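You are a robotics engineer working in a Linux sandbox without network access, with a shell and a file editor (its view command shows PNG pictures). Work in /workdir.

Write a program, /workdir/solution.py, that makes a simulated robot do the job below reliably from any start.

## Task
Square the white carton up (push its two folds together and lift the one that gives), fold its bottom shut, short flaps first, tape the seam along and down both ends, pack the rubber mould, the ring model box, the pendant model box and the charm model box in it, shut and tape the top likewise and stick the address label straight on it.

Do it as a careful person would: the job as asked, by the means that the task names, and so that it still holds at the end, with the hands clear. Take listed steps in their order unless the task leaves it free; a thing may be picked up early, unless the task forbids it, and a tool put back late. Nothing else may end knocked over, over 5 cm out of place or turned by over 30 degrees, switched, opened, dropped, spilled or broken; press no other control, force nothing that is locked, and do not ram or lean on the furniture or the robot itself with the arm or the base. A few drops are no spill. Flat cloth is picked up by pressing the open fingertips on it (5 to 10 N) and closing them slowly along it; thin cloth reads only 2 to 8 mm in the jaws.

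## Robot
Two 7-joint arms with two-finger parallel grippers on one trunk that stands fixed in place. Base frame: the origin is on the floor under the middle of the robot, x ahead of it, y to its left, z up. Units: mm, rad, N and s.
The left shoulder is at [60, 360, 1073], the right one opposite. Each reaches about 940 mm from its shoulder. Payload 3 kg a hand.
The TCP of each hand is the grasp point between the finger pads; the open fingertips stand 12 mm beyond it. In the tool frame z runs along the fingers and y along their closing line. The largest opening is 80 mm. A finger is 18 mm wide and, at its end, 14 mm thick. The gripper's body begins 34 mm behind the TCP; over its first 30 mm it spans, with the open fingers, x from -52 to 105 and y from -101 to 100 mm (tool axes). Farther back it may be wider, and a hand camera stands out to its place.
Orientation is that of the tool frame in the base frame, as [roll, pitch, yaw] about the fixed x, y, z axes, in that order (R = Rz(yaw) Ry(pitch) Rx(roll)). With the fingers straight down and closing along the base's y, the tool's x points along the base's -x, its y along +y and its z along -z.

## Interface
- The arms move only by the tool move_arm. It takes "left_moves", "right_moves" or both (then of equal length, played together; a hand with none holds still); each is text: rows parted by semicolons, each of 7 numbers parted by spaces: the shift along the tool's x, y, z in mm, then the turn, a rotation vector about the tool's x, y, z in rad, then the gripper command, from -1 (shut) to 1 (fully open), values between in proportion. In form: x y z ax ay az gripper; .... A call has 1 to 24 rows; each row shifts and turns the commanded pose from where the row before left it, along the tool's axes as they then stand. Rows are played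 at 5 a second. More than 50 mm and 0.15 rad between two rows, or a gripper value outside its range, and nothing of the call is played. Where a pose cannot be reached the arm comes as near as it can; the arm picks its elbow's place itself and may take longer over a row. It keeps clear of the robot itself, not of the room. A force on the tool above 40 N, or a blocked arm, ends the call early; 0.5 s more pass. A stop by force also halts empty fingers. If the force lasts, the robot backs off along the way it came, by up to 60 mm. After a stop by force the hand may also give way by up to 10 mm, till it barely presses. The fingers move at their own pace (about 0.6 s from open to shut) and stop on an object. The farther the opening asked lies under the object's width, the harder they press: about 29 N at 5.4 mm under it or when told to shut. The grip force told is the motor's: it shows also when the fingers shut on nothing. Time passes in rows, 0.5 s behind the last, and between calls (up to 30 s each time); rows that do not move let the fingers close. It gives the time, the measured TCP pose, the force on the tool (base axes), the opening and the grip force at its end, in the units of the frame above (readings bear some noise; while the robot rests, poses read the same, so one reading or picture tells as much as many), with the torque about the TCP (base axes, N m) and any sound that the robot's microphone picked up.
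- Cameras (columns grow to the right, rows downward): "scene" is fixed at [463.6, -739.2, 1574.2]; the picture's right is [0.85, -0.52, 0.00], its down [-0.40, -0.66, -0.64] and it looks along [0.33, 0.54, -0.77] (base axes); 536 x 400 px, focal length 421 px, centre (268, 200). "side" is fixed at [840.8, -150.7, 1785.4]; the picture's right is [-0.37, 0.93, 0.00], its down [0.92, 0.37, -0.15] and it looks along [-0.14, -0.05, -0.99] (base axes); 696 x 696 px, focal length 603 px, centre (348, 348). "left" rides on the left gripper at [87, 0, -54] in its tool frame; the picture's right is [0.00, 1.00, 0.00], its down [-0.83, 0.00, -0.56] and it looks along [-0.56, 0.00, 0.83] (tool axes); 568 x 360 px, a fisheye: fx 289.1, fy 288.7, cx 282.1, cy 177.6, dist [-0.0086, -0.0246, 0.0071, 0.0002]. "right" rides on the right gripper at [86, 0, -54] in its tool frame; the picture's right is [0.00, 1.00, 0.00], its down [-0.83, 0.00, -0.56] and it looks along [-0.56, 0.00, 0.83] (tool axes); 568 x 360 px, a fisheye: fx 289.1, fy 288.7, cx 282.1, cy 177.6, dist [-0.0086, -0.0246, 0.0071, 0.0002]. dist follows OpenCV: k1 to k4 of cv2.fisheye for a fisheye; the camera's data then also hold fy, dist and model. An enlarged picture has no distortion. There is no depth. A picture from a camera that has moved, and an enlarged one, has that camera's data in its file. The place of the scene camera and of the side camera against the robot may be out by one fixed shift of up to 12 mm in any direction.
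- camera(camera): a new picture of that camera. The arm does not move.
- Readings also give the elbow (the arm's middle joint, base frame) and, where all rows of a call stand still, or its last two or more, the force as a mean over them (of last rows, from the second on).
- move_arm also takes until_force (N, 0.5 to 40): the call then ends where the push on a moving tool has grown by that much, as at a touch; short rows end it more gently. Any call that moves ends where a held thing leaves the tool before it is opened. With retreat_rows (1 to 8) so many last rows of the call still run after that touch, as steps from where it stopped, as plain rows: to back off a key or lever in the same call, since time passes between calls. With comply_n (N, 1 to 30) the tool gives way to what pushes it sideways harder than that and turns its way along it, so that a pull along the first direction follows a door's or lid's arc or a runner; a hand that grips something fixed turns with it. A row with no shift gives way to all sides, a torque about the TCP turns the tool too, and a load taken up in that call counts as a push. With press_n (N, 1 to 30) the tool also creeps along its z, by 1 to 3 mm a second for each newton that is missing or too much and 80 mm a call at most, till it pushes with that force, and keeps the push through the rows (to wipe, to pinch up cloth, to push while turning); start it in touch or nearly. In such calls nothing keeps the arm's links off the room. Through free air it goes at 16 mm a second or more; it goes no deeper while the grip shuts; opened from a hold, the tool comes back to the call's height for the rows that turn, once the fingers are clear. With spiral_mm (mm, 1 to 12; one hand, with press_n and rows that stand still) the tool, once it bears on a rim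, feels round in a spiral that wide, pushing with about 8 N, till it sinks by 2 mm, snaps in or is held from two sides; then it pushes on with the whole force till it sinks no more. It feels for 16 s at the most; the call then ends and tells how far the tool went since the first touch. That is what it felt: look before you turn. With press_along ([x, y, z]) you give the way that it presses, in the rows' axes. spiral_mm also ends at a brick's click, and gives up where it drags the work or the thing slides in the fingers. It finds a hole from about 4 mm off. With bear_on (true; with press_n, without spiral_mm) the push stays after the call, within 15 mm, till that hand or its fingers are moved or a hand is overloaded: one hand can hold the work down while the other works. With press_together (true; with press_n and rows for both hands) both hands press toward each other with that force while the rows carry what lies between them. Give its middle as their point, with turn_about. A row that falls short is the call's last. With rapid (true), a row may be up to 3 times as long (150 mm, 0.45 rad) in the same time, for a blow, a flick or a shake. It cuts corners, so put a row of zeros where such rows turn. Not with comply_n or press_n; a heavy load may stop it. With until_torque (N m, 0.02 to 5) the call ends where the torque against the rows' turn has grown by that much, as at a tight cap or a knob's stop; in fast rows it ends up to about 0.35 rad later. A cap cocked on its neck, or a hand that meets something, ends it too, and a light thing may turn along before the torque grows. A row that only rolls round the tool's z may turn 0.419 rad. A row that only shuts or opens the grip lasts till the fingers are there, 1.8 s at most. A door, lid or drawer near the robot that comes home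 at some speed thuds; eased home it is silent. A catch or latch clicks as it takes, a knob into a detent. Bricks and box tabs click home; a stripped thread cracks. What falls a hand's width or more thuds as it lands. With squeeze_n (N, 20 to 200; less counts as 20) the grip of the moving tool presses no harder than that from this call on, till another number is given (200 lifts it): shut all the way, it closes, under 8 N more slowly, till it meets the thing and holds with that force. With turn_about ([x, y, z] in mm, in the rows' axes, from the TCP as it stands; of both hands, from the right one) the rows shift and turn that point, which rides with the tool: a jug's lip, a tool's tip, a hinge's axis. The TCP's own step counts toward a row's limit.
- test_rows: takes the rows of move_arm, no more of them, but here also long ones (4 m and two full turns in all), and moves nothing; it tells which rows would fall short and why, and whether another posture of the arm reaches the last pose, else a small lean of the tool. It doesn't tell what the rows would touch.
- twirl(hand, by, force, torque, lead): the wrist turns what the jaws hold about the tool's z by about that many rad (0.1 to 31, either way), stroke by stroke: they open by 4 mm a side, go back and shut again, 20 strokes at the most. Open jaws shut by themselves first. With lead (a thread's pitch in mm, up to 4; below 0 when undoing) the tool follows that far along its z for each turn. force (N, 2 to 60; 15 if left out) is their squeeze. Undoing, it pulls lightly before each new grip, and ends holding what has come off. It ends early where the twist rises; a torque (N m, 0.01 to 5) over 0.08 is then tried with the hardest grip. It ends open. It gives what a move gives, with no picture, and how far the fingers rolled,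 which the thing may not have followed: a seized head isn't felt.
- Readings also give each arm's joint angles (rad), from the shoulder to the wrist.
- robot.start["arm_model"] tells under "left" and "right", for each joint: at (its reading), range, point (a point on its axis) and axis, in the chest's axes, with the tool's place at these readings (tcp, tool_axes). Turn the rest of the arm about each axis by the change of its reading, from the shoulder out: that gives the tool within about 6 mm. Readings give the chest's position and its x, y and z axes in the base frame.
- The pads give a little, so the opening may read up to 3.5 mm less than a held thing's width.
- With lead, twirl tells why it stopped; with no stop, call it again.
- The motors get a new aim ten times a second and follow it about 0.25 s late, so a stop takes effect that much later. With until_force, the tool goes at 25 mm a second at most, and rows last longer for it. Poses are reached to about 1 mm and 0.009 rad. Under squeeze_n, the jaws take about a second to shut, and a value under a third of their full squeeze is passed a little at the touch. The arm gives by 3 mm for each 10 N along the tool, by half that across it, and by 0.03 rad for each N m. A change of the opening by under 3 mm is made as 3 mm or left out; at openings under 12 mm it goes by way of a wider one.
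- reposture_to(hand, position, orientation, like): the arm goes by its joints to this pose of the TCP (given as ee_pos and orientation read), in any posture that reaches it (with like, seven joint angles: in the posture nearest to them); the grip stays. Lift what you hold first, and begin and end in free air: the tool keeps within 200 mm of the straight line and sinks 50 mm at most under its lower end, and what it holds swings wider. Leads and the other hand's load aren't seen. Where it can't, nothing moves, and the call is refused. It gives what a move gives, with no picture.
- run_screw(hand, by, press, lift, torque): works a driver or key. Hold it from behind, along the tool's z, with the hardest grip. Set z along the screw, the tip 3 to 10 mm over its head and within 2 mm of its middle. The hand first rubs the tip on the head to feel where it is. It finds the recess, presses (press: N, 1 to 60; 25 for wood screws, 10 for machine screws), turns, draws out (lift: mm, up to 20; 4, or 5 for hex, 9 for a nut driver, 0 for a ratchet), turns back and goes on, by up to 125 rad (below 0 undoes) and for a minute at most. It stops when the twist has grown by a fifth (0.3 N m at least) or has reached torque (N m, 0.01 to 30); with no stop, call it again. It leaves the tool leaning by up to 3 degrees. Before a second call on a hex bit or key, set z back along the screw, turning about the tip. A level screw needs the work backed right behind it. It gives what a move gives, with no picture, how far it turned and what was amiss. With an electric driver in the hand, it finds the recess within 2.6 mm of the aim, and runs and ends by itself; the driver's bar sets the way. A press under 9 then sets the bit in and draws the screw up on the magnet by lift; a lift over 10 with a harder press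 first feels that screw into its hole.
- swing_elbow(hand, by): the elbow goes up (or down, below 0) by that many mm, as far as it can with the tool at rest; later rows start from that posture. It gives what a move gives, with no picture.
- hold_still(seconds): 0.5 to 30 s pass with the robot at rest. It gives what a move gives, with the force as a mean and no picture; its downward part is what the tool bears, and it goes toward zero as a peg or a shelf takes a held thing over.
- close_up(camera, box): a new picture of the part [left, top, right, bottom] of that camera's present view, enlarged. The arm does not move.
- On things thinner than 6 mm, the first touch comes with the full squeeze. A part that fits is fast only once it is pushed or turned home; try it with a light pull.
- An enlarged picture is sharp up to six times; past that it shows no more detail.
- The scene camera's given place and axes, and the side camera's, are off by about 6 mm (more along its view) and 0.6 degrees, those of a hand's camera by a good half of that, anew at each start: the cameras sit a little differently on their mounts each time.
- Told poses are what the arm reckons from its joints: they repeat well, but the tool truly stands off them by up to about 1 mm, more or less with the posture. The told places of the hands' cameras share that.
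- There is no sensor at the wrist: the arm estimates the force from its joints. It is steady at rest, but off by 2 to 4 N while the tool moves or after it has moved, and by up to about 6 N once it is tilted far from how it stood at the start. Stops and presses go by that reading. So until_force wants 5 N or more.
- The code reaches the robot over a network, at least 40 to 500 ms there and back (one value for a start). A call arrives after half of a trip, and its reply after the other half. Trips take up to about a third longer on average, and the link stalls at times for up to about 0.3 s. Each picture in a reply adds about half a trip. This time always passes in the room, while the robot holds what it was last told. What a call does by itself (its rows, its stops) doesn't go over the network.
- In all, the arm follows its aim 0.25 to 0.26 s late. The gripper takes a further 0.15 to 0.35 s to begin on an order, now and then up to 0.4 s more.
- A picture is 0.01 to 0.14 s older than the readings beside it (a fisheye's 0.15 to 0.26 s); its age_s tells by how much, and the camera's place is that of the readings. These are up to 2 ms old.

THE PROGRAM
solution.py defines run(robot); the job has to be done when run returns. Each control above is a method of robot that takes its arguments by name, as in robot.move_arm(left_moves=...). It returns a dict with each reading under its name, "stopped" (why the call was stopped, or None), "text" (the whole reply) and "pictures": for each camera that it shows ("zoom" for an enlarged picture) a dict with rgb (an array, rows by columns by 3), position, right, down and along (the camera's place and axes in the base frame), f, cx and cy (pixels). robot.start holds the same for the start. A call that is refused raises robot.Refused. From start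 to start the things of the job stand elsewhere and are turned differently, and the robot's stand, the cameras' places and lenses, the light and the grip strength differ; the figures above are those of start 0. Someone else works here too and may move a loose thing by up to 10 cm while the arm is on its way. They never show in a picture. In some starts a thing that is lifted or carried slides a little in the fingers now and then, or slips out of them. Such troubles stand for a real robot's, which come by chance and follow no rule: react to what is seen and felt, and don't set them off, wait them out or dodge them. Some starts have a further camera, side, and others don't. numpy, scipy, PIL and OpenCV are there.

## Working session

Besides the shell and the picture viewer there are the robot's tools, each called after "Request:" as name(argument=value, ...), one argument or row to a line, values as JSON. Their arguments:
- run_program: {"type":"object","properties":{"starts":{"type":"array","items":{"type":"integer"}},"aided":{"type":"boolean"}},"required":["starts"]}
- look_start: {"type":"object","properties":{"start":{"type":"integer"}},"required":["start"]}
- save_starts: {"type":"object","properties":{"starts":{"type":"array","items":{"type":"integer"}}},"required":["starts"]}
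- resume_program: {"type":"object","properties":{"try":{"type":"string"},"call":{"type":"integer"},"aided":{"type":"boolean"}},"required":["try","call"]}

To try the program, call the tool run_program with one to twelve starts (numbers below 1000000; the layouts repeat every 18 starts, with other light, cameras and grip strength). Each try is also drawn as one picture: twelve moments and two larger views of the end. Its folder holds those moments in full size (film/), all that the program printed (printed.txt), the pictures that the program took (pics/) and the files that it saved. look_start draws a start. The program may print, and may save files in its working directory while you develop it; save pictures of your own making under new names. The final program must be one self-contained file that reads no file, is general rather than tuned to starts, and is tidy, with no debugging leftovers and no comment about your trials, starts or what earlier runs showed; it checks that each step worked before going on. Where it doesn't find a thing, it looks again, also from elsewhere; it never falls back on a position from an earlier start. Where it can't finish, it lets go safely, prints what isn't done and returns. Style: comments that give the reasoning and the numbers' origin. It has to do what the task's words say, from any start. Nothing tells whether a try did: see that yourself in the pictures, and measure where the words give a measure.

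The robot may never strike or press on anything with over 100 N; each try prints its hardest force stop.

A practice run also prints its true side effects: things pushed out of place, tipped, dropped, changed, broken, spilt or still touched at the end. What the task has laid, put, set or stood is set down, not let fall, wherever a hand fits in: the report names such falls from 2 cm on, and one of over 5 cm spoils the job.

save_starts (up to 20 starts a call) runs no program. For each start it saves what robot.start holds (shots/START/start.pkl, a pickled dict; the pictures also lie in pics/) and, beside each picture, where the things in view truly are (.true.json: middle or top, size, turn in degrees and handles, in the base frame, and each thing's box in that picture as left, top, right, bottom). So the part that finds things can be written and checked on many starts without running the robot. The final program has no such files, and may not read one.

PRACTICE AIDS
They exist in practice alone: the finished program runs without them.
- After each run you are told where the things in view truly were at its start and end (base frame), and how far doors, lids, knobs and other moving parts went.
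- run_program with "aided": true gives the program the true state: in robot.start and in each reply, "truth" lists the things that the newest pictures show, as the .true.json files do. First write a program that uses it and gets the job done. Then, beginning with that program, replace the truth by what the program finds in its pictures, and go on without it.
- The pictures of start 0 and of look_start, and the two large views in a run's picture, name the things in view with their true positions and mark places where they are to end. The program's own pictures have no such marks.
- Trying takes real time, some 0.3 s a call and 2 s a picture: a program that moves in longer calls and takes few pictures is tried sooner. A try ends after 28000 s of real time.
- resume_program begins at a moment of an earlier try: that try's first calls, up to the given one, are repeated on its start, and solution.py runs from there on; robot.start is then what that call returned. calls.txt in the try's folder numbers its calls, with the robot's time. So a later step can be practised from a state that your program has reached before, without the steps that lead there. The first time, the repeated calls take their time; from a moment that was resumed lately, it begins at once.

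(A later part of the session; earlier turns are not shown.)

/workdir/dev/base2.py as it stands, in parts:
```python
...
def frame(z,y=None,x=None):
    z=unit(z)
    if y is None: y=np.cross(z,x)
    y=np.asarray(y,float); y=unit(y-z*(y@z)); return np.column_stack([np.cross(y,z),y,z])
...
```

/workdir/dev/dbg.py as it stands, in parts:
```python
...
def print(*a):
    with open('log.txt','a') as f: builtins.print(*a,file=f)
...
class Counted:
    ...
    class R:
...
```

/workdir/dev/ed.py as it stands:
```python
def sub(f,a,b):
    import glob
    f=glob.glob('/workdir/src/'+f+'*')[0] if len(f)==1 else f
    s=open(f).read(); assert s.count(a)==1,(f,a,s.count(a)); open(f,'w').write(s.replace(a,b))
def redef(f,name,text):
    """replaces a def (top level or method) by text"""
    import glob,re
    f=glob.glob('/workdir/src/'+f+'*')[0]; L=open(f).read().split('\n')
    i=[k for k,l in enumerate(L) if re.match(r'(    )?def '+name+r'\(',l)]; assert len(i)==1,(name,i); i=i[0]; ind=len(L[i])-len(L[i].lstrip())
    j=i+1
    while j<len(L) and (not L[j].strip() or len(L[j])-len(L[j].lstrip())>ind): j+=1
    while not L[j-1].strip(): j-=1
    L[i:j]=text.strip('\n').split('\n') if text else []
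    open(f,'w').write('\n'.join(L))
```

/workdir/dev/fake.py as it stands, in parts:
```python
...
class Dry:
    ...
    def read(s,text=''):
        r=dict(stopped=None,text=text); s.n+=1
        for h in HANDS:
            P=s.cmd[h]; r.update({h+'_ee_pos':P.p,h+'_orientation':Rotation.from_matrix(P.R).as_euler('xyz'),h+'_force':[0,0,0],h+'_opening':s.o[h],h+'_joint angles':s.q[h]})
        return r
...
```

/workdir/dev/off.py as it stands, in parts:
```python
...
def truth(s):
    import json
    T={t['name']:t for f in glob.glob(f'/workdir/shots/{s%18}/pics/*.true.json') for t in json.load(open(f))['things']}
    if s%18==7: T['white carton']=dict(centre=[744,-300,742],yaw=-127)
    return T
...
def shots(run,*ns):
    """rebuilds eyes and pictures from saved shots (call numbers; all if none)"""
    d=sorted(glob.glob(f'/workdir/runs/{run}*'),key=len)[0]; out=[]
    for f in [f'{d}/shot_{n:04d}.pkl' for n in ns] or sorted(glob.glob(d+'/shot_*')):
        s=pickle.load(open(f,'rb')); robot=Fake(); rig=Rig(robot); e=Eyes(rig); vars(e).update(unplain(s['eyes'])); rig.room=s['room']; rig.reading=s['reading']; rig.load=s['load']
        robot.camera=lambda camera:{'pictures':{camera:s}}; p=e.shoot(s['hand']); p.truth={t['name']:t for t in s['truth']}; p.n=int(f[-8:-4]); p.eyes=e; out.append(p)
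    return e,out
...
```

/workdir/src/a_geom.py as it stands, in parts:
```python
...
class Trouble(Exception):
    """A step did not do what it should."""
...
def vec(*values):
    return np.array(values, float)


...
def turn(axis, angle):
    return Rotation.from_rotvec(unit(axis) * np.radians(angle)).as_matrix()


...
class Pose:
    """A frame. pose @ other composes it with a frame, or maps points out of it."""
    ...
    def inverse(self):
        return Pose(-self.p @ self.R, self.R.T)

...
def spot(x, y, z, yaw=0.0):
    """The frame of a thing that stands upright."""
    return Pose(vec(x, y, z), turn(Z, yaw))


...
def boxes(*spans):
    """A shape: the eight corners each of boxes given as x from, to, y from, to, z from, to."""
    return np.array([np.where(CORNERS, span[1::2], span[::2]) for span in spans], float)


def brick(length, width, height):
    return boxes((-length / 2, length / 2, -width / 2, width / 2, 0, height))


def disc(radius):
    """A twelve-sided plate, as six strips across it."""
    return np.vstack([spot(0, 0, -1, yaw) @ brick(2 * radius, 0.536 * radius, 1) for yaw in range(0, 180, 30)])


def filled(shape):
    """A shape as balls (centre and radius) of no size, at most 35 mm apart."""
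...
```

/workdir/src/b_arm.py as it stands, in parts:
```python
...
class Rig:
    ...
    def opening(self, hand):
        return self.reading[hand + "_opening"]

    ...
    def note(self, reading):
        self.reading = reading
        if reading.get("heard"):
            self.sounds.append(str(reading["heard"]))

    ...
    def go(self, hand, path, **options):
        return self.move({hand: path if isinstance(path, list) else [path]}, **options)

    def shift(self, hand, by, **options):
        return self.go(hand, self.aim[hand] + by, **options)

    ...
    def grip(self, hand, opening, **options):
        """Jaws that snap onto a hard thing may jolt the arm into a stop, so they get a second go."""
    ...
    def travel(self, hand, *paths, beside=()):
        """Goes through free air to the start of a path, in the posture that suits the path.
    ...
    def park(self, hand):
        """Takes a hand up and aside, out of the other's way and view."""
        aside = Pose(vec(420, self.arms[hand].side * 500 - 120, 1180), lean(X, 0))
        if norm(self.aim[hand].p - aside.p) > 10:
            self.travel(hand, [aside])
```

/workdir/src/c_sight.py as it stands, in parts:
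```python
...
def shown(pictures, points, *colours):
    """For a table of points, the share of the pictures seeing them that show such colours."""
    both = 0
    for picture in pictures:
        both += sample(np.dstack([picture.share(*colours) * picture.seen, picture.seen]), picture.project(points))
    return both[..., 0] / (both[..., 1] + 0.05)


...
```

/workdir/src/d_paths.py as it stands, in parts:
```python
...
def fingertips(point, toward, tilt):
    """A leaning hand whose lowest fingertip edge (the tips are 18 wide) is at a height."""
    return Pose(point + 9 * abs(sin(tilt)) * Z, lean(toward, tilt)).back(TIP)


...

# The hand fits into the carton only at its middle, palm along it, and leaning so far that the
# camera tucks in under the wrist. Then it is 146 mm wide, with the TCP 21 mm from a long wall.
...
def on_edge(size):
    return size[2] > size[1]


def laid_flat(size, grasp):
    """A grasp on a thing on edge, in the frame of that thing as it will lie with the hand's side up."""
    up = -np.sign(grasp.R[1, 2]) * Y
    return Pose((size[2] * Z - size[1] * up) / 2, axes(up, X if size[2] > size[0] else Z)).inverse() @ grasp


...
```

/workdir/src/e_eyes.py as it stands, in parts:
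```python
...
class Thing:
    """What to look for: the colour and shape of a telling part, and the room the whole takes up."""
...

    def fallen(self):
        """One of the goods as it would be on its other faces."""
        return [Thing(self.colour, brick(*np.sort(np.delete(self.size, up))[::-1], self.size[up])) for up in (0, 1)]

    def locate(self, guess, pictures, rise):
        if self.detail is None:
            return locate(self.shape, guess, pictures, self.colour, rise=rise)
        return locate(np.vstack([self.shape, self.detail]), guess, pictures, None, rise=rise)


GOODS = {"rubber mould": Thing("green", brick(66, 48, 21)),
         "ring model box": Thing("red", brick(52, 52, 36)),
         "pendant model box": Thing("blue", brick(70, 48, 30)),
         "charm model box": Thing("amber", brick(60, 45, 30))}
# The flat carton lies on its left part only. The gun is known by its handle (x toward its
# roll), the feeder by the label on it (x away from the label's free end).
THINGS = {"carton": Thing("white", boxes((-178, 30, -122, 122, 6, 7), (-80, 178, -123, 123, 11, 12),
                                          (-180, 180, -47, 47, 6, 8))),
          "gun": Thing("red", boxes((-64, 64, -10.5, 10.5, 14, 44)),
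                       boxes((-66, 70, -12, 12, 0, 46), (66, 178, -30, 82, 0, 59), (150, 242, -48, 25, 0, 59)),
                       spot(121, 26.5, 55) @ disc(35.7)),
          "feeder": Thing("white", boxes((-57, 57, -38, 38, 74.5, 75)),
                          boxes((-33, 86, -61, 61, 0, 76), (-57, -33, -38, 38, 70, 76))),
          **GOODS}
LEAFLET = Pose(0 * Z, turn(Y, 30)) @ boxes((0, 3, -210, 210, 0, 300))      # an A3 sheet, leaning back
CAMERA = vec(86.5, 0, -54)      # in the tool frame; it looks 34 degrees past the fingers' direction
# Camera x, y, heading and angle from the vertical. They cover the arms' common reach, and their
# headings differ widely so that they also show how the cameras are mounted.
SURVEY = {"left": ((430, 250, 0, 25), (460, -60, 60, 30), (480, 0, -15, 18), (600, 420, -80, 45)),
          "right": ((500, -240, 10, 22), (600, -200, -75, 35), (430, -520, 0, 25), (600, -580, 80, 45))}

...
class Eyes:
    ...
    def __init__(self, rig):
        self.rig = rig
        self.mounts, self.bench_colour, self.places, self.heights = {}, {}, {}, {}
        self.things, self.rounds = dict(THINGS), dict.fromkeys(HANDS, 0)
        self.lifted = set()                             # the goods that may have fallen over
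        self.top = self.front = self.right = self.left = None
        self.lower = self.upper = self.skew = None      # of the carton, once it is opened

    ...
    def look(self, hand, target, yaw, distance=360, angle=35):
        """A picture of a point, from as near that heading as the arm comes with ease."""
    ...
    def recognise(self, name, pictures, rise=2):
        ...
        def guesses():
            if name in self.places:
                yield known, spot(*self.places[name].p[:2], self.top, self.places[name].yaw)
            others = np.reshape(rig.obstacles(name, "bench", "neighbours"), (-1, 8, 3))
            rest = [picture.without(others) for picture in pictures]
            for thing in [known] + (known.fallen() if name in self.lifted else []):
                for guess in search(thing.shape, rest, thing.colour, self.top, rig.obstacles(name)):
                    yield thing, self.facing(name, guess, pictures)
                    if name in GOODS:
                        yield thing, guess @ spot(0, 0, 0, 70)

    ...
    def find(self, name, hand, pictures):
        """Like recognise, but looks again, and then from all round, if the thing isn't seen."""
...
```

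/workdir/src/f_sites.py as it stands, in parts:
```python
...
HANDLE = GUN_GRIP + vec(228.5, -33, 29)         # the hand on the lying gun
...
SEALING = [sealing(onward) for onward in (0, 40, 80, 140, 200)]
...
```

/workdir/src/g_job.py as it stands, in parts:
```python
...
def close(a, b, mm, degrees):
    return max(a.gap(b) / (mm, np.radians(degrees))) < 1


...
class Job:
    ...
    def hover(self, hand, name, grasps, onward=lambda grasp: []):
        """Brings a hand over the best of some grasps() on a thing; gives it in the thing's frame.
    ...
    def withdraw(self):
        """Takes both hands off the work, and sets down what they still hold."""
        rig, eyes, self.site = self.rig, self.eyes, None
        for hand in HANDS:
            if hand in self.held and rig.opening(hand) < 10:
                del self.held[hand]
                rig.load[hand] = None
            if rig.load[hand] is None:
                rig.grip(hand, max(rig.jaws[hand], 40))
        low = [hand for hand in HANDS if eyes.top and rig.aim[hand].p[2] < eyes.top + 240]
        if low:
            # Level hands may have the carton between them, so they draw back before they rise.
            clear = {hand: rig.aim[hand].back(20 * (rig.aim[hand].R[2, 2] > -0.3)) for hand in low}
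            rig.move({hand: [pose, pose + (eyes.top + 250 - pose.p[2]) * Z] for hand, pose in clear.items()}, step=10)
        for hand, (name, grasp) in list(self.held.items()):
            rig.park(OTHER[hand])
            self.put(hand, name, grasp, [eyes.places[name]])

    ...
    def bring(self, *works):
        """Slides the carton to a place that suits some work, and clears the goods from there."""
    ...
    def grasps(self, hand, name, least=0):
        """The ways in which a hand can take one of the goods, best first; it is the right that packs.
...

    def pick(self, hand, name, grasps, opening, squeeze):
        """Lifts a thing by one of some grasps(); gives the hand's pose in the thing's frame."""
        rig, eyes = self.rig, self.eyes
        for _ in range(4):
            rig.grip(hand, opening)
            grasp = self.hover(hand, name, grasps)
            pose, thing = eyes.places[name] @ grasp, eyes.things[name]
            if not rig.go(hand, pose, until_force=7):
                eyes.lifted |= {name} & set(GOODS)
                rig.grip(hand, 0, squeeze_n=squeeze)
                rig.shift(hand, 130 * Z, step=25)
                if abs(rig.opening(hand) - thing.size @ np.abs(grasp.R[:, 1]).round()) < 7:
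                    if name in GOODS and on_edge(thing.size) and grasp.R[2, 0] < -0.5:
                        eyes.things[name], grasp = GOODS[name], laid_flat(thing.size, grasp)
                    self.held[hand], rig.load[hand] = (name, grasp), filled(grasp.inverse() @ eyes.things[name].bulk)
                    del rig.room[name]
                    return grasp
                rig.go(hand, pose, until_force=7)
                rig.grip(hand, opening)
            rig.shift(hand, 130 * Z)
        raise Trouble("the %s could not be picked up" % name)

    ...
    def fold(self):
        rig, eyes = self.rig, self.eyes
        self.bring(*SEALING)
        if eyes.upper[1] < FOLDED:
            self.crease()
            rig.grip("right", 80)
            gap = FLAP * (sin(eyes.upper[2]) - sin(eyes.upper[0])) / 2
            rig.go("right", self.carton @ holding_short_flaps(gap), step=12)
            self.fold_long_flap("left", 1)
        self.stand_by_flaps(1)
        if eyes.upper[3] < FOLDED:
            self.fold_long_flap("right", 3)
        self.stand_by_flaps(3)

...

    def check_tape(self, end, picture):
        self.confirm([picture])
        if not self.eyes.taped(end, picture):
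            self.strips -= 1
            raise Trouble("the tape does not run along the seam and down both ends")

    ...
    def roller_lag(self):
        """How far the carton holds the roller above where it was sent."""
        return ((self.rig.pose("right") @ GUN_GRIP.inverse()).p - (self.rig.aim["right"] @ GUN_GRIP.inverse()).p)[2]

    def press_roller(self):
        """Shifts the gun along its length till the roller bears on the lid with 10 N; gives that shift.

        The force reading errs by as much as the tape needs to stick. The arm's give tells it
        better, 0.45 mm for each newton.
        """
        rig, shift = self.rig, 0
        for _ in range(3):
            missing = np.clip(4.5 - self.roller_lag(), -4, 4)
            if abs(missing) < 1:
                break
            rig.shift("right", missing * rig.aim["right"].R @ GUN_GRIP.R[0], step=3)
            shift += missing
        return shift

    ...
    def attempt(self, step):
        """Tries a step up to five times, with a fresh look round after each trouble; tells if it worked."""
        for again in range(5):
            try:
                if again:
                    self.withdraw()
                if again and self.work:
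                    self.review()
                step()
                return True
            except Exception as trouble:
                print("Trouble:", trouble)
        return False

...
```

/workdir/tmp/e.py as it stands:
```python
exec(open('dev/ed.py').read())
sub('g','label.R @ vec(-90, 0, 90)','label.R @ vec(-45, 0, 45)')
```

View /workdir/tmp/m.png

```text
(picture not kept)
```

```bash
cd /workdir && awk '/^== 7/{f=1} f' runs/102_start41/log.txt | cut -c1-170 | grep -v "hop \|see gun\|see feeder" | head -64; python3 - <<'P'
import glob,re
d=[]
for f in glob.glob('runs/09[7-9]*/log.txt')+glob.glob('runs/10*/log.txt'):
    L=open(f).read().splitlines()
    for a,b in zip(L,L[1:]):
        if '.grip<pick' in a and '.pick ' in b:
            x,y=[float(l.rsplit(' o',1)[1]) for l in (a,b)]; d.append(round(x-y,1))
print(len(d),sorted(d)[:5],sorted(d)[-8:])
P
grep -n -A14 "^def best_fit" src/c_sight.py; grep -n -A22 "^def locate" src/c_sight.py; grep -n -A26 "^def search" src/c_sight.py
```

```text
== 7 pack the ring model box #554 t=1061
  aside ring model box True
  see ring #561 [779.6 251.2 739.6] -109.2 moved 2.4 0.4 q86/1 true [781.0, 253.0, 758.0] -109.0
  .pick t=1081 l p[779.7 251.3 770.8] F[ 0.8  0.3 -0.3] o79.5
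  .grip<pick t=1084 l p[780.5 251.  770.9] F[-0.2 -0.5 -0.6] o50.3
  .pick t=1086 l p[780.5 250.8 900.8] F[ 0.3  0.7 -2.7] o50.3
  .put t=1096 l p[480.6 188.7 811.4] F[-0.5  1.2  0.3] o50.3
  .touch<put! t=1101 l p[480.9 188.9 771.1] F[0.7 1.2 1.2] o50.3
  .put t=1104 l p[480.1 189.2 831.1] F[ 0.4 -0.2 -1.6] o64.4
  .put t=1105 l p[520.5 209.6 870.3] F[-0.4  0.8 -2.2] o79.5
  see ring #574 [480.5 189.4 739.6] -154.7 moved 0.7 0.1 q86/1 true [483.0, 190.0, 758.0] -155.0
  .grip<pick t=1106 r p[ 420.  -620.4 1180.1] F[ 1.8 -1.1 -0.1] o79.9
  see ring #585 [481.8 190.  739.6] -154.5 moved 1.4 0.2 q86/1 true [483.0, 190.0, 758.0] -155.0
  .pick t=1127 r p[492.1 195.7 778.8] F[ 1.5 -2.5 -0.3] o79.9
  .grip<pick t=1131 r p[492.3 195.7 778.4] F[ 1.1 -2.3 -0.5] o0.0
  .pick t=1133 r p[492.3 194.5 908.3] F[ 0.9 -1.4 -2.2] o0.0
  .pick t=1139 r p[491.7 195.4 778.2] F[ 0.4 -0.4  0.2] o0.0
  .grip<pick t=1140 r p[491.7 195.4 778.4] F[ 0.3 -0.3  0.4] o79.9
  .pick t=1142 r p[491.7 194.9 908.4] F[ 1.7 -2.2 -2.1] o79.9
  see ring #595 [500.9  94.8 739.6] -150.6 moved 97.1 3.9 q86/2 true [502.0, 94.0, 758.0] -151.0
Trouble: there is no room to grasp the ring model box
OOPS #595 Trouble <lambda>/pack/pick/hover/check
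fail t=1144 l p[ 420.5  379.4 1179.9] F[-0.6  0.8 -1.3] o79.5 | r p[456.5 178.2 878.5] F[ 2.3 -0.5 -0.7] o79.9
  T v01_fail carton [547, -120, 790] y168.0 t90 Kbf=90 fbf=90 ftf=-2 lbf=90 rbf=90 rw=88.7
  .withdraw t=1150 r p[457.3 177.5 989.4] F[ 0.5 -2.2 -1.9] o79.9
  see carton #602 [560.  -42.7 789.3] -10.9 moved 1.2 0.8 q94/1 sk90.7 [ 3.  1. -1. -1.] TRUE [561.5 -44.5 790. ] y168.0 sk[88.7] fb90 ft-2 rb90 
  see ring #615 [501.2  93.8 739.6] -150.9 moved 1.0 0.4 q86/1 true [502.0, 94.0, 758.0] -151.0
  see pendant #618 [640.8 177.4 739.6] -70.1 moved 0.2 0.3 q90/1 true [641.0, 177.0, 755.0] 110.0
  see charm #621 [561.7 283.5 739.6] 29.5 moved 0.5 0.1 q89/1 true [561.0, 283.0, 755.0] 29.0
  site [560. -43. 789.] -11 same 0 5s
  aside ring model box False
  see ring #625 [502.4  91.8 739.6] -151.0 moved 2.3 0.1 q86/1 true [502.0, 94.0, 758.0] -151.0
  .pick t=1193 l p[494.4 103.9 771.5] F[-1.1 -0.2  0.2] o79.5
  .grip<pick t=1195 l p[494.4 104.  771.6] F[-0.9  0.   0.5] o50.7
  .pick t=1197 l p[494.9 105.1 902. ] F[-0.7 -0.1 -2. ] o50.7
  .put t=1204 l p[666.1 315.  812.2] F[-0.4  0.2  0. ] o50.7
  .touch<put! t=1210 l p[667.4 314.7 772.1] F[ 0.4  0.9 -0.4] o50.7
  .put t=1212 l p[666.8 315.  831.9] F[ 0.1  0.3 -1.5] o64.8
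  .put t=1214 l p[624.8 325.3 871.8] F[-1.2  0.1 -1. ] o79.5
  see ring #637 [681.  310.7 739.6] -105.8 moved 1.2 0.2 q86/1 true [679.0, 312.0, 758.0] -106.0
  aside ring model box True
  see ring #641 [679.5 312.7 739.6] -105.7 moved 2.4 0.1 q86/1 true [679.0, 312.0, 758.0] -106.0
  .pick t=1226 l p[679.9 312.8 770.1] F[-0.2  0.4  1.1] o79.5
  .grip<pick t=1228 l p[679.8 312.9 770.1] F[-0.2  0.4  1.2] o51.1
   STOP stopped in row 5 (left hand): the held thing left the tool; the commanded pose is now the measured one
Trouble: stopped in row 5 (left hand): the held thing left the tool; the commanded pose is now the measured one
OOPS #645 Trouble <lambda>/pack/aside/set_aside/pick/shift/go/move/move
fail t=1230 l p[679.6 312.7 869.5] F[ 0.2  0.2 -0.5] o38.1 | r p[ 419.7 -619.9 1179.5] F[1.1 0.  0.4] o79.9
  T v02_fail carton [547, -120, 790] y168.0 t90 Kbf=90 lw=88.7
  .withdraw t=1235 l p[678.8 312.6 989.3] F[ 0.6 -0.2 -2.7] o40.0
  see carton #656 [560.3 -42.3 789.3] -10.8 moved 0.6 0.2 q94/1 sk90.5 [ 4.  1. -1. -1.] TRUE [561.5 -44.5 790. ] y168.0 sk[88.7] fb90 ft-2 rb90 
  see ring #668 [692.  308.7 739.6] -112.5 moved 13.0 6.8 q86/1 true [691.0, 308.0, 758.0] -113.0
  see pendant #671 [640.7 177.3 739.6] -70.5 moved 0.1 0.4 q90/1 true [641.0, 177.0, 755.0] 110.0
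  see charm #674 [561.7 283.2 739.6] 29.4 moved 0.3 0.1 q88/1 true [561.0, 283.0, 755.0] 29.0
  site [560. -42. 789.] -11 same 0 8s
  aside ring model box True
  .grip<pick t=1280 l p[ 470.4  283.2 1064.6] F[ 0.1 -0.4 -1. ] o79.9
  see ring #679 [690.6 309.1 739.6] -113.0 moved 1.4 0.6 q86/1 true [691.0, 308.0, 758.0] -113.0
  .pick t=1289 l p[689.9 309.3 770.3] F[-0.1  1.1 -0.7] o79.9
  .grip<pick t=1292 l p[689.9 309.3 770.6] F[-0.5  0.6 -0.4] o51.1
  .pick t=1294 l p[689.8 309.7 900.1] F[-0.4  0.1 -1.8] o51.1
   heard thud
   STOP stopped (left hand): the held thing left the tool; the commanded pose is now the measured one
Trouble: stopped (left hand): the held thing left the tool; the commanded pose is now the measured one
257 [0.0, 0.0, 0.0, 0.0, 0.0] [0.4, 0.4, 0.4, 0.4, 0.4, 0.4, 0.4, 0.8]
168:def best_fit(fits, least):
169-    """The first of some fits that is plainly right, else the best if it reaches that share."""
170-    best = None
171-    plain = least + 0.2
172-    for found, share in fits:
173-        if share > least:
174-            best, least = found, share
175-        if share > plain:
176-            break
177-    return best
178-
179-
180-def locate(shape, guess, pictures, colour, reach=8, rise=0):
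181-    """Fits the pose of a shape that stands upright, its height within rise."""
182-    swing = min(np.degrees(reach / norm(shape[..., :2]).max()), 20)
180:def locate(shape, guess, pictures, colour, reach=8, rise=0):
181-    """Fits the pose of a shape that stands upright, its height within rise."""
182-    swing = min(np.degrees(reach / norm(shape[..., :2]).max()), 20)
183-    numbers, share = fit(lambda v: spot(*v) @ shape, vec(*guess.p, guess.yaw),
184-                         vec(reach, reach, rise, swing), pictures, colour)
185-    return spot(*numbers), share
186-
187-
188-def shown(pictures, points, *colours):
189-    """For a table of points, the share of the pictures seeing them that show such colours."""
190-    both = 0
191-    for picture in pictures:
192-        both += sample(np.dstack([picture.share(*colours) * picture.seen, picture.seen]), picture.project(points))
193-    return both[..., 0] / (both[..., 1] + 0.05)
194-
195-
196-def stretch(counts, share):
197-    """First and last index of the run of counts that most exceeds a share of their greatest."""
198-    total = np.append(0, np.cumsum(counts - share * counts.max()))
199-    end = np.argmax(total - np.minimum.accumulate(total))
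200-    return [total[:end].argmin(), end - 1]
201-
202-
203:def search(shape, pictures, colour, z, taken):
204-    """The poses at which a shape's top best covers a colour, with bench or floor round it.
205-
206-    White amid the colour counts too, as the boxes bear labels. A thing's sides show in some
207-    pictures only, which squaring the shares plays down. Nothing is sought within the shape taken.
208-    """
209-    half, cells = np.ptp(shape, (0, 1))[:2] / 2, plan(z + shape[..., 2].max(), 2)
210-    amid = cv2.morphologyEx(shown(pictures, cells, colour), cv2.MORPH_CLOSE, np.ones((17, 17)))
211-    inner = amid * shown(pictures, cells, *{colour, "white"}) * (distances(cells, taken) > 0)
212-    outer = shown(pictures, cells, "bench", "dark")
213-    count = int((norm(half) + 20) / CELL / 2)
214-    grid = 2 * CELL * np.dstack(np.mgrid[-count:count + 1, -count:count + 1])
215-    scores = []
216-    for yaw in range(0, 180, 6):
217-        beyond = (np.abs(grid @ turn(Z, yaw)[:2, :2]) - half).max(-1)
218-        top, ring = beyond < 0, np.abs(beyond - 10) < 5
219-        scores.append(cv2.filter2D(inner, -1, top / top.sum()) * cv2.filter2D(outer, -1, ring / ring.sum()))
220-    best, yaws = np.max(scores, axis=0), 6 * np.argmax(scores, axis=0)
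221-    for _ in range(4):
222-        cell = np.unravel_index(best.argmax(), best.shape)
223-        yield spot(*cells[cell][:2], z, yaws[cell])
224-        best[norm(cells - cells[cell]) < 20] = 0
225-
226-
227-def details_in(picture, z):
228-    """The lines of sight to a picture's 1500 plainest details, and what these look like.
229-
```

```bash
cd /workdir && awk '/OOPS #689/{f=1} f' runs/102_start41/log.txt | cut -c1-170 | head -24; sed -n 682,692p runs/102_start41/calls.txt | cut -c1-220; python3 - <<'P'
import pickle
for n in (982,997,1011,1062):
    s=pickle.load(open('runs/102_start49/shot_%04d.pkl'%n,'rb'))
    print([t for t in s['truth'] if 'gun' in t['name'] or 'tape' in t['name']])
P
cat dev/off.py
```

```text
OOPS #689 Trouble <lambda>/pack/aside/set_aside/put/travel/assume/hop/hop
fail t=1310 l p[ 500.  -209.6  880. ] F[ 1.   0.7 -0.5] o40.0 | r p[ 420.7 -619.4 1180.1] F[ 1.8 -1.   1.1] o79.9
  T v03_fail carton [547, -120, 790] y168.0 t90 Kbf=90 fbf=90 ftf=-2 lbf=90 lw=88.7
  .withdraw t=1313 l p[ 500.2 -210.   990.8] F[-0.9  0.3 -1.8] o0.0
  .put t=1327 l p[690.8 309.4 809.8] F[-0.3  0.4 -0.1] o0.0
  .touch<put t=1334 l p[690.8 309.3 754.6] F[1.6 0.8 0.4] o0.0
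Trouble: the left hand did not feel what it went for
OOPS #702 Trouble withdraw/put/touch
fail t=1334 l p[690.8 309.3 754.6] F[1.6 0.8 0.4] o0.0 | r p[ 420.7 -619.4 1180.1] F[ 1.7 -1.2  0.2] o79.9
  T v04_fail carton [547, -120, 790] y168.0 t90 Kbf=90 lbf=90 lw=88.7
ENOUGH
682 1291.6 s move_arm
683 1293.5 s move_arm
684 1300.5 s reposture_to
685 1302.4 s reposture_to
686 1304.2 s reposture_to
687 1305.9 s reposture_to
688 1307.6 s reposture_to
689 1309.7 s reposture_to
690 1309.8 s camera
691 1310.1 s close_up
692 1313.3 s move_arm
[{'name': 'red tape gun', 'centre': [693.0, -522.0, 769.0], 'size': [307.0, 125.0, 58.0], 'yaw': -7.0, 'tilt': 0, 'foot_top_z': [740.0, 798.0], 'handles': [[598.0, -528.0, 769.0]]}]
[{'name': 'red tape gun', 'centre': [731.0, -558.0, 786.0], 'size': [307.0, 125.0, 58.0], 'yaw': -19.0, 'tilt': 90, 'foot_top_z': [706.0, 865.0], 'handles': [[645.0, -528.0, 758.0]]}]
[{'name': 'red tape gun', 'centre': [731.0, -558.0, 786.0], 'size': [307.0, 125.0, 58.0], 'yaw': -19.0, 'tilt': 90, 'foot_top_z': [706.0, 865.0], 'handles': [[645.0, -528.0, 758.0]]}]
[{'name': 'red tape gun', 'centre': [759.0, -568.0, 786.0], 'size': [307.0, 125.0, 58.0], 'yaw': -20.0, 'tilt': 90, 'foot_top_z': [706.0, 865.0], 'handles': [[674.0, -538.0, 758.0]]}]
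import glob,pickle,time
exec(''.join(open(f).read() for f in sorted(glob.glob('/workdir/src/*.py'))))
np.set_printoptions(suppress=True,linewidth=200,precision=2)
START=pickle.load(open('/workdir/shots/13/start.pkl','rb'))
ARMS={h:Arm(START,h) for h in HANDS}
TABLE=boxes((365,1200,-1500,1500,0,740))[0]
def rate(h,paths,tries=48,blocks=None):
    return ARMS[h].postures(subdivide(paths,50,.2),blocks or [TABLE],tries)
SURV=(0,2,3,5,6,7,9,10,12,14)
def truth(s):
    import json
    T={t['name']:t for f in glob.glob(f'/workdir/shots/{s%18}/pics/*.true.json') for t in json.load(open(f))['things']}
    if s%18==7: T['white carton']=dict(centre=[744,-300,742],yaw=-127)
    return T
PAL={'bench':(40,70,110),'white':(255,255,255),'dark':(60,60,60),'green':(0,200,0),'red':(0,0,255),'blue':(255,60,0),'amber':(0,200,255)}
def classes(p): return np.uint8(sum(p.colours[k][...,None]*np.array(v) for k,v in PAL.items())*p.seen[...,None])

class Fake:
    class Refused(Exception): pass
    def __init__(s): s.start=START
def replay(f):
    """runs Eyes.survey on saved pictures"""
    D=pickle.load(open(f,'rb')); robot=Fake(); rig=Rig(robot); eyes=Eyes(rig); T={}
    def look_round(h):
        out=[]
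        for d in D:
            if d['hand']==h:
                rig.reading=d['reading']; robot.camera=lambda camera:{'pictures':{h:d}}; out.append(eyes.shoot(h)); T.update({t['name']:t for t in d['truth'] or []})
        return out
    eyes.look_round=look_round; rig.park=rig.shift=lambda *a,**k:0; rig.travel=lambda h,*p:p[0]; rig.touch=lambda *a:Pose(vec(0,0,752.5))
    eyes.survey(); return eyes,T
def drawroom(room,extra=(),name=''):
    im=np.full((330,480,3),255,np.uint8); px=lambda P:np.int32(np.stack([(520-P[...,1])/2.9,(1200-P[...,0])/2.9],-1))
    for n,sh in room.items():
        for c in sh: cv2.fillConvexPoly(im,cv2.convexHull(px(c)),{'bench':(170,200,230),'neighbours':(220,220,220),'carton':(255,255,255),'leaflet':(150,150,150),'feeder':(0,0,0)}.get(n) or PAL[THINGS[n].colour])
    for sh,col in extra:
        for c in sh: cv2.polylines(im,[cv2.convexHull(px(c))],True,col)
    cv2.putText(im,str(name),(3,20),0,.7,(0,0,255),2); return im
def grid(ims,n):
    ims=list(ims)+[0*ims[0]]*(-len(ims)%n); cv2.imwrite('/workdir/tmp/m.png',np.vstack([np.hstack(ims[i:i+n]) for i in range(0,len(ims),n)]))
def overlay(p,shapes,im=None):
    im=p.rgb[:,:,::-1].copy() if im is None else im; im=np.uint8(im*(0.5+0.5*p.seen[...,None]))
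    for sh in shapes: cv2.drawContours(im,cv2.findContours(np.uint8(p.outline(sh)),cv2.RETR_EXTERNAL,1)[0],-1,(255,0,255))
    return im[::-1,::-1]
def world(s):
    d=pickle.load(open(f'/workdir/tmp/rooms/{s}.pkl','rb')); rig=Rig(Fake()); e=Eyes(rig); rig.room=d['room']; e.places={n:Pose(*v) for n,v in d['places'].items()}; e.front,e.right,e.left=d['edges']; e.top=740
    return rig,e,Planner(rig,e)
def unplain(o):
    if isinstance(o,tuple) and len(o)==3 and isinstance(o[0],str) and o[0]=='@G': return Thing(*o[1])
    if isinstance(o,tuple) and len(o)==3 and isinstance(o[0],str) and o[0]=='@P': return Pose(o[1],o[2])
    if isinstance(o,tuple) and len(o)==3 and isinstance(o[0],str): return [OPEN,SHUT,ERECTING,FLIPPING,FILLING,ADDRESSING,*SEALING][o[1]] if o[0]=='@C' else tuple(unplain(o[1]))
    if isinstance(o,dict): return {k:unplain(v) for k,v in o.items()}
    if isinstance(o,list): return [unplain(v) for v in o]
    return o
def shots(run,*ns):
    """rebuilds eyes and pictures from saved shots (call numbers; all if none)"""
    d=sorted(glob.glob(f'/workdir/runs/{run}*'),key=len)[0]; out=[]
    for f in [f'{d}/shot_{n:04d}.pkl' for n in ns] or sorted(glob.glob(d+'/shot_*')):
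        s=pickle.load(open(f,'rb')); robot=Fake(); rig=Rig(robot); e=Eyes(rig); vars(e).update(unplain(s['eyes'])); rig.room=s['room']; rig.reading=s['reading']; rig.load=s['load']
        robot.camera=lambda camera:{'pictures':{camera:s}}; p=e.shoot(s['hand']); p.truth={t['name']:t for t in s['truth']}; p.n=int(f[-8:-4]); p.eyes=e; out.append(p)
    return e,out
def half(im,k=.6): return cv2.resize(im,None,fx=k,fy=k,interpolation=cv2.INTER_AREA)
def marks(p,shape,colour=None,im=None,k=1,crop=True):
    im=np.uint8(255*(p.rgb[:,:,::-1]/255.)**.7*(0.5+0.5*p.seen[...,None])); u,n,st=p.edges(shape,colour,2); q=p.project(rim(shape)[0][u])
    im=cv2.resize(im,None,fx=2,fy=2)
    for a,ok in zip(q,st.max(1)>.35): cv2.circle(im,tuple(np.int32(2*a+1)),1,(0,255,0) if ok else (0,0,255),-1)
    if len(q):
        c=(q.min(0)+q.max(0)); r=np.ptp(q,axis=0).max()+40; im=cv2.getRectSubPix(im,(int(2*r),int(2*r)),tuple(map(float,c)))
    return cv2.resize(im[::-1,::-1],(int(400*k),)*2,interpolation=cv2.INTER_AREA)
def truestate(T,near):
    """true centre, yaw, skew, flap angles by name"""
    W={n.split()[2]:t for n,t in T.items() if n.endswith(' wall')}
    if 'white carton' in T: W['front']=T['white carton']
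    c=[(vec(*W[a]['centre'])+W[b]['centre'])/2 for a,b in (('left','right'),('front','back')) if a in W and b in W]
    return (np.mean(c,0).round(1) if c else None),T.get('white carton',{}).get('yaw'),[t['now'] for n,t in W.items() if n in('left','right')][:1],{''.join(w[0] for w in n.replace('back','K').split()[2:4]):round(t['now']) for n,t in T.items() if n.endswith('flap') and abs(t['now'])>.9}
_fit=fit; SH=[]
def fit(*a):
    r=_fit(*a); SH.append(int(100*r[1])); return r
def resurvey(run,first=0):
    d=sorted(glob.glob(f'/workdir/runs/{run}*'),key=len)[0]; D=[pickle.load(open(f,'rb')) for f in sorted(glob.glob(d+'/shot_*'))[first:first+8]]
    f='/tmp/sv_%s.pkl'%run; pickle.dump(D,open(f,'wb')); return replay(f)
```

View /workdir/runs/102_start41/v03_fail.png

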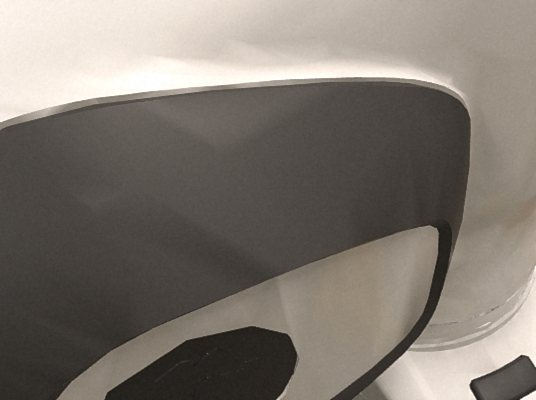

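```bash
cd /workdir && export OMP_NUM_THREADS=1 && grep -n -A8 "^def disc\|^def brick\|^def filled" src/a_geom.py && cat > tmp/t1.py <<'P'
exec(open('/workdir/dev/off.py').read())
ON_EDGE = Pose(vec(0, 29, 18), turn(Y, -6.5) @ turn(X, 90))
G=THINGS['gun']; E=Thing('red',ON_EDGE@boxes((-64, 64, -10.5, 10.5, 13, 45)),ON_EDGE@G.bulk)
e,ps=shots('102_start49',896,948,957,982,997,1011,1021,1024,1030,1033,1036,1062,1101)
for p in ps:
    t=p.truth['red tape gun']; true=spot(*t['handles'][0][:2],740,t['yaw']); g=true@spot(4,-3,0,3); o=[]
    for th in (G,E):
        pose,sh=th.locate(g,[p],2); o.append('%s %.1f q%.2f red %.2f'%((true.inverse()@pose).p.round(),(true.inverse()@pose).yaw,sh,shown([p],pose@spot(121,26.5,55)@disc(25),'red').mean()))
    print(p.n,t['tilt'],' | '.join(o))
P
python3 tmp/t1.py
```

```text
148:def brick(length, width, height):
149-    return boxes((-length / 2, length / 2, -width / 2, width / 2, 0, height))
150-
151-
152:def disc(radius):
153-    """A twelve-sided plate, as six strips across it."""
154-    return np.vstack([spot(0, 0, -1, yaw) @ brick(2 * radius, 0.536 * radius, 1) for yaw in range(0, 180, 30)])
155-
156-
157:def filled(shape):
158-    """A shape as balls (centre and radius) of no size, at most 35 mm apart."""
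159-    points = []
160-    for corners in shape:
161-        sides = corners[[4, 2, 1]] - corners[0]
162-        shares = np.meshgrid(*[np.linspace(0, 1, int(side / 35) + 2) for side in norm(sides)])
163-        points.append(corners[0] + np.reshape(shares, (3, -1)).T @ sides)
164-    return np.insert(np.vstack(points), 3, 0, axis=1)
165-
896 0 [ 5.  2. -1.] 0.1 q0.94 red 0.95 | [ 6. -2.  0.] 1.0 q0.24 red 0.95
948 0 [ 5.  2. -1.] -0.1 q0.95 red 0.95 | [ 6. -3. -0.] 0.9 q0.36 red 0.95
957 0 [5. 1. 0.] 0.3 q0.95 red 0.95 | [17.  5. -1.] -0.9 q0.52 red 0.95
982 0 [ 6.  2. -1.] -0.1 q0.93 red 0.95 | [16.  6.  3.] 0.1 q0.39 red 0.73
997 90 [-5. -4. -1.] -1.0 q0.81 red 0.00 | [ 5. -1.  5.] 0.1 q0.84 red 0.00
1011 90 [-0.  1.  1.] -0.1 q0.69 red 0.00 | [4. 1. 1.] -0.3 q0.81 red 0.00
1021 90 [-1.  0.  3.] -0.4 q0.69 red 0.00 | [4. 1. 2.] 0.2 q0.81 red 0.00
1024 90 [-4.  1.  5.] -0.4 q0.60 red 0.00 | [4. 1. 1.] 0.3 q0.81 red 0.00
1030 90 [-4.  2.  5.] -0.1 q0.60 red 0.00 | [4. 2. 1.] 0.3 q0.70 red 0.00
1033 90 [ 0. -3.  1.] 1.7 q0.78 red 0.00 | [ 3. -1.  6.] 0.5 q0.83 red 0.00
1036 90 [-1.  1.  4.] 0.2 q0.70 red 0.00 | [4. 2. 2.] 0.2 q0.81 red 0.00
1062 90 [-2. -3.  1.] -1.1 q0.84 red 0.00 | [ 4. -1.  6.] 0.3 q0.87 red 0.00
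1101 90 [-3.  2.  7.] -0.1 q0.68 red 0.00 | [4. 2. 2.] 0.2 q0.81 red 0.00
```

```bash
cd /workdir && export OMP_NUM_THREADS=1 && cat > tmp/ed1.py <<'P'
exec(open('dev/ed.py').read())
sub('e','''    def fallen(self):
        """One of the goods as it would be on its other faces."""
        return [Thing(self.colour, brick(*np.sort(np.delete(self.size, up))[::-1], self.size[up])) for up in (0, 1)]

''','')
sub('e','''# The flat carton lies on its left part only.''','''CORE = spot(121, 26.5, 55)      # of the gun's roll
# The flat carton lies on its left part only.''')
sub('e','spot(121, 26.5, 55) @ disc(35.7))','CORE @ disc(35.7))')
sub('e','''          **GOODS}
''','''          **GOODS}
# How things may come to rest after a fall: the goods on any face, the gun also on its edge.
RESTS = {name: [Thing(thing.colour, brick(*np.delete(thing.size, up), thing.size[up])) for up in (2, 0, 1)]
         for name, thing in GOODS.items()}
EDGEWAYS = Pose(vec(0, 29, 18), turn(Y, -6.5) @ turn(X, 90))
RESTS["gun"] = [THINGS["gun"], Thing("red", EDGEWAYS @ THINGS["gun"].shape, EDGEWAYS @ THINGS["gun"].bulk)]
''')
sub('e','# the goods that may have fallen over','# the things that may have fallen over')
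sub('e','for thing in [known] + (known.fallen() if name in self.lifted else []):','for thing in RESTS[name] if name in self.lifted else [known]:')
sub('d','''# The hand fits into the carton only''','''def tipping():
    """Shut fingers sweep across the top of the roll of a gun that stands on edge."""
    return [fingertips(vec(117, y, z), X, 0) for y, z in ((-65, 190), (-65, 95), (45, 95), (45, 190))]


# The hand fits into the carton only''')
redef('g','pick','''    def pick(self, hand, name, grasps, opening, squeeze):
        """Lifts a thing by one of some grasps(); gives the hand's pose in the thing's frame."""
        rig, eyes = self.rig, self.eyes
        for _ in range(4):
            rig.grip(hand, opening)
            grasp = self.hover(hand, name, grasps)
            size = eyes.things[name].size
            if not rig.go(hand, eyes.places[name] @ grasp, until_force=7):
                eyes.lifted.add(name)
                rig.grip(hand, 0, squeeze_n=squeeze)
                if abs(rig.opening(hand) - size @ np.abs(grasp.R[:, 1]).round()) < 7:
                    if name in GOODS and on_edge(size) and grasp.R[2, 0] < -0.5:
                        eyes.things[name], grasp = GOODS[name], laid_flat(size, grasp)
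                    self.held[hand], rig.load[hand] = (name, grasp), filled(grasp.inverse() @ eyes.things[name].bulk)
                    del rig.room[name]
                    rig.shift(hand, 130 * Z, step=25)
                    return grasp
                rig.grip(hand, opening)
            rig.shift(hand, 130 * Z)
        raise Trouble("the %s could not be picked up" % name)
''')
sub('g','''        rig, eyes, self.site = self.rig, self.eyes, None
''','''        rig, eyes, self.site = self.rig, self.eyes, None
        rig.note(rig.robot.hold_still(seconds=2))       # jaws that have lost their load need that to shut
''')
sub('g','''            self.bring(*SEALING)
            self.pick("right", "gun", lambda: [HANDLE], 60, 200)
''','''            if "gun" in eyes.lifted:
                self.right_gun()
            self.bring(*SEALING)
            self.pick("right", "gun", lambda: [HANDLE], 60, 200)
''')
sub('g','''    def check_tape(self''','''    def right_gun(self):
        """A dropped gun may stand on edge, so that its red core doesn't show from above; a push lays it down."""
        rig, eyes = self.rig, self.eyes
        rig.park("left")
        for _ in range(4):
            was = eyes.places["gun"]
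            pictures = [eyes.look("right", was @ (60 * X), was.yaw, 400, 10)]
            gun = eyes.find("gun", "right", pictures)
            if shown(pictures, gun @ CORE @ disc(25), "red").mean() > 0.5:
                eyes.things["gun"] = THINGS["gun"]
                eyes.lifted.discard("gun")
                return
            if close(was, gun, 30, 15):
                rig.grip("right", 0)
                rig.go("right", rig.travel("right", gun @ tipping()), step=8)
                rig.grip("right", 80)
        raise Trouble("the gun does not lie on its side")

    def check_tape(self''')
sub('g','''        rig, shift = self.rig, 0
        for _ in range(3):
''','''        rig, shift = self.rig, 0
        if self.roller_lag() > 9:       # it may be caught on the flaps' ends; a hop frees it
            rig.go("right", [rig.aim["right"] + 24 * Z, rig.aim["right"]], step=5)
        for _ in range(3):
''')
sub('g','''        """Tries a step up to five times, with a fresh look round after each trouble; tells if it worked."""
        for again in range(5):''','''        """Tries a step up to eight times, with a fresh look round after each trouble; tells if it worked."""
        for again in range(8):''')
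P
python3 tmp/ed1.py && cat src/f_sites.py; grep -h "see \(gun\|feeder\|carton\).*moved" runs/09[7-9]*/log.txt runs/102*/log.txt | awk '{for(i=1;i<NF;i++) if($i=="moved" && $(i+1)>30) print}' | cut -c1-150 | head -20
```

```text
# ---------------------------------------------------------------- choosing where to work

OPEN, SHUT = np.zeros(4), np.full(4, 90.0)
# The two rolls. Their grasps are high enough for the cameras, which reach down by 100 mm.
STANDING_UP = (-X, 90, carton_shape(OPEN, OPEN), vec(-OUTER[0], 52, 10))
TURNING_OVER = (Y, 180, carton_shape(OPEN, SHUT), vec(0, OUTER[1], -10))
HANDLE = GUN_GRIP + vec(228.5, -33, 29)         # the hand on the lying gun
GUN_LOAD = filled(HANDLE.inverse() @ THINGS["gun"].bulk)
LABEL = spot(4, 34, LID)        # beside the seam, as the leaflet shows; laying it draws it back by 4 mm
OFFERED = spot(0, 0, 75)        # the label on its feeder
PEELING_ROOM = boxes((-235, -30, -50, 50, 30, 110))     # before the feeder, where the palm comes low
PEERING = viewpoint(vec(OUTER[0] + 95, -35, LID + 215), 160, 25)    # the right hand looks at the far wall
FIXED = ["leaflet", "feeder", "gun"]


def sparse(path):
    """A path without the poses that lie close behind another."""
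    kept = path[:1]
    for pose in path[1:]:
        if max(pose.gap(kept[-1]) / (30, 0.15)) > 1 or pose is path[-1]:
            kept.append(pose)
    return subdivide([kept], 60, 0.25)[0]


class Work:
    """What the hands do with the carton in one place: paths in its frame, the hardest first.

    yaws and depths are the headings and the span of x worth trying. During the first path
    the other hand is at the poses beside. swept are balls for what moves besides the hands.
    berth is the room that the goods have to leave round it all.
    """

    def __init__(self, yaws, paths, depths=(0, 800), beside=(), swept=(), berth=4, onward=0):
        self.yaws, self.depths, self.beside, self.berth, self.onward = yaws, depths, room_for(beside), berth, onward
        self.paths = [(hand, sparse(path)) for hand, path in paths]
        swept = [carried(*stacked(path), HAND_BALLS) for _, path in self.paths] + list(swept)
        balls = np.vstack([each.reshape(-1, 4) for each in swept])
        self.balls = balls[np.unique(np.round(balls / 20), axis=0, return_index=True)[1]]


def helping_to_tape(onward):
    hold = holding_long_flaps()
    return hold + [pose + onward * X for pose in hold[-1:] + steadying()]


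def sealing(onward):
    gun = sum(taping(onward), [])
    return Work(range(-32, 17, 4),
                [("right", gun), ("left", helping_to_tape(onward)),
                 ("right", creasing(1) + creasing(-1) + holding_short_flaps())]
                + [(hand, sum(folding(hand)[:3], [])) for hand in HANDS],
                (580 - onward, 740 - onward), holding_long_flaps(),
                [carried(*stacked(sparse(gun)), GUN_LOAD)]
                + [filled(carton_shape(OPEN, SHUT) + x * X) for x in range(0, onward + 1, 20)], onward=onward)


def tumbling(carton, axis, angle, shape, _):
    """What a carton sweeps as it is rolled."""
    return [filled(rolled(carton, axis, roll, shape) @ shape) for roll in range(0, angle + 1, 15)]


ERECTING = Work(
    range(-120, -69, 6),
    [(hand, sum(rolling(hand, LYING, *STANDING_UP), [])) for hand in HANDS] + [("left", LYING @ locking())]
    + [(hand, [beside_fold(hand, 0)] + [squaring(hand, a) for a in OPENING]) for hand in HANDS],
    swept=tumbling(LYING, *STANDING_UP))
SEALING = [sealing(onward) for onward in (0, 40, 80, 140, 200)]
FLIPPING = Work(
    range(-36, 25, 6),
    [(hand, sum(rolling(hand, spot(0, 0, 0), *TURNING_OVER), [])) for hand in HANDS] + [("right", [PEERING])],
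    swept=tumbling(spot(0, 0, 0), *TURNING_OVER))
FILLING = Work(range(-48, -11, 6), [("right", packing(side, 0)) for side in (-1, 1)], berth=70)
ADDRESSING = Work(
    range(-96, 1, 12),
    [("right", LABEL @ dabbing(40, 30)), ("left", LABEL @ sum(labelling(), [])),
     ("right", LABEL @ (dabbing(48) + dabbing(-48))), ("right", [PEERING])], beside=LABEL @ labelling()[1])


class Planner:
    """Chooses places for the carton that leave the arms ease and the other things alone."""

    def __init__(self, rig, eyes):
        self.rig, self.eyes = rig, eyes

    def gaps(self, poses, balls, names):
        """For balls carried to each of several upright poses, the gap to each of some things."""
        gaps, (p, R) = [np.full(len(poses), 1e3)], stacked(poses)
        room = dict(self.rig.room, peeling=self.eyes.places["feeder"] @ PEELING_ROOM)
        for shape in [room[name] for name in names if name in room]:
            low = (poses[0] @ balls[:, :3])[:, 2] - balls[:, 3] < shape[..., 2].max() + 25
            gaps.append(np.concatenate([clearance(carried(p[i:i + 50], R[i:i + 50], balls[low]), shape)
                                        for i in range(0, len(p), 50)]))
        return np.array(gaps)

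    def footing(self, poses):
        """How far the middle two thirds of the carton's outline keep from the bench's edge."""
        return carried(*stacked(poses), filled(brick(170, 100, 1)))[..., 0].min(1) - self.eyes.front

    def ease(self, sites, shape, work, ease, least):
        """Cuts a guess of the ease at some sites down to that of the arms; 0 where it is under least."""
        for k, (hand, path) in enumerate(work.paths):
            hopeful = np.flatnonzero(ease > least)
            if len(hopeful):
                ease[hopeful] = np.minimum(ease[hopeful], self.rig.arms[hand].postures(
                    [sites[i] @ path for i in hopeful], self.rig.obstacles("carton", *GOODS), 24,
                    work=path[0].inverse() @ [*shape, *(() if k else work.beside)])[1])
        return np.where(ease > least, ease, 0)

    def site(self, start, shape, works, stuck):
        """The best of some ways to do a piece of work, and the best pose for it.

        25 mm of room count as much as 0.25 of ease; more is no use. Each of the goods in the
        way would have to be moved first, and so would the carton; that counts against a site.
        """
        best, score = None, -np.inf
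        for work in works:
            sites = [start] + [spot(x, y, start.p[2], yaw) for y in range(-460, 41, 20) for yaw in work.yaws
                               for x in np.arange(max(self.eyes.front + 70, work.depths[0]), work.depths[1], 15)]
            balls = np.vstack([filled(shape), work.balls])
            room = np.vstack([self.gaps(sites, balls, FIXED), self.gaps(sites, balls, stuck) - work.berth,
                              self.gaps(sites, filled(shape), ["peeling"] if work is ADDRESSING else []),
                              self.footing(sites) - 10]).min(0).clip(None, 25) / 100
            cost = 0.04 * (self.gaps(sites, balls, GOODS) < work.berth).sum(0) + np.array(
                [0.04 * (site is not start) + start.gap(site) @ (1e-4, 1e-2) for site in sites])
            order = np.argsort(cost - room)
            for batch in np.array_split(order, len(order) // 100 + 1):
                least = np.maximum(score + 0.01 + cost[batch], 0)
                ease = self.ease([sites[i] for i in batch], shape, work, room[batch], least)
                if ease.any():
                    i = np.where(ease > 0, ease - cost[batch], -np.inf).argmax()
                    best, score = (work, sites[batch[i]]), ease[i] - cost[batch[i]]
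        if not best:
            raise Trouble("the bench has no place with room and reach for the next step")
        return best

    def slide(self, start, goal, shape, stuck):
        """A way for the carton over the bench, straight or by way of one other pose."""
        balls, ways = filled(shape), []
        spread = np.linspace(0, 1, 80)[:, None] * np.random.default_rng(0).normal(size=(80, 3))
        for x, y, yaw in spread * (80, 80, 30):
            way = subdivide([[start, start.toward(goal, 0.5) @ spot(x, y, 0, yaw), goal]], 25, 0.14)[0]
            room = self.gaps(way[1:], balls, FIXED + stuck).min()
            hit = (self.gaps(way[1:], balls, GOODS).min(1) < 4).sum()
            ways.append((min(room, self.footing(way).min(), 15) - 8 * hit - 0.2 * len(way), way))
        return max(ways, key=lambda each: each[0])[1]


  see carton #926 [505.8 -35.7 789.6] -15.0 moved 127.7 4.9 q93/35 sk92.1 [90. 90. 90. 90.] TRUE [505. -34. 790.] y165.0 sk[88.9] Kb90 Kt90 ft90 lb90 
  see gun #997 [ 638.6 -530.5  739.9] -20.0 moved 35.0 12.9 q80/2 
```

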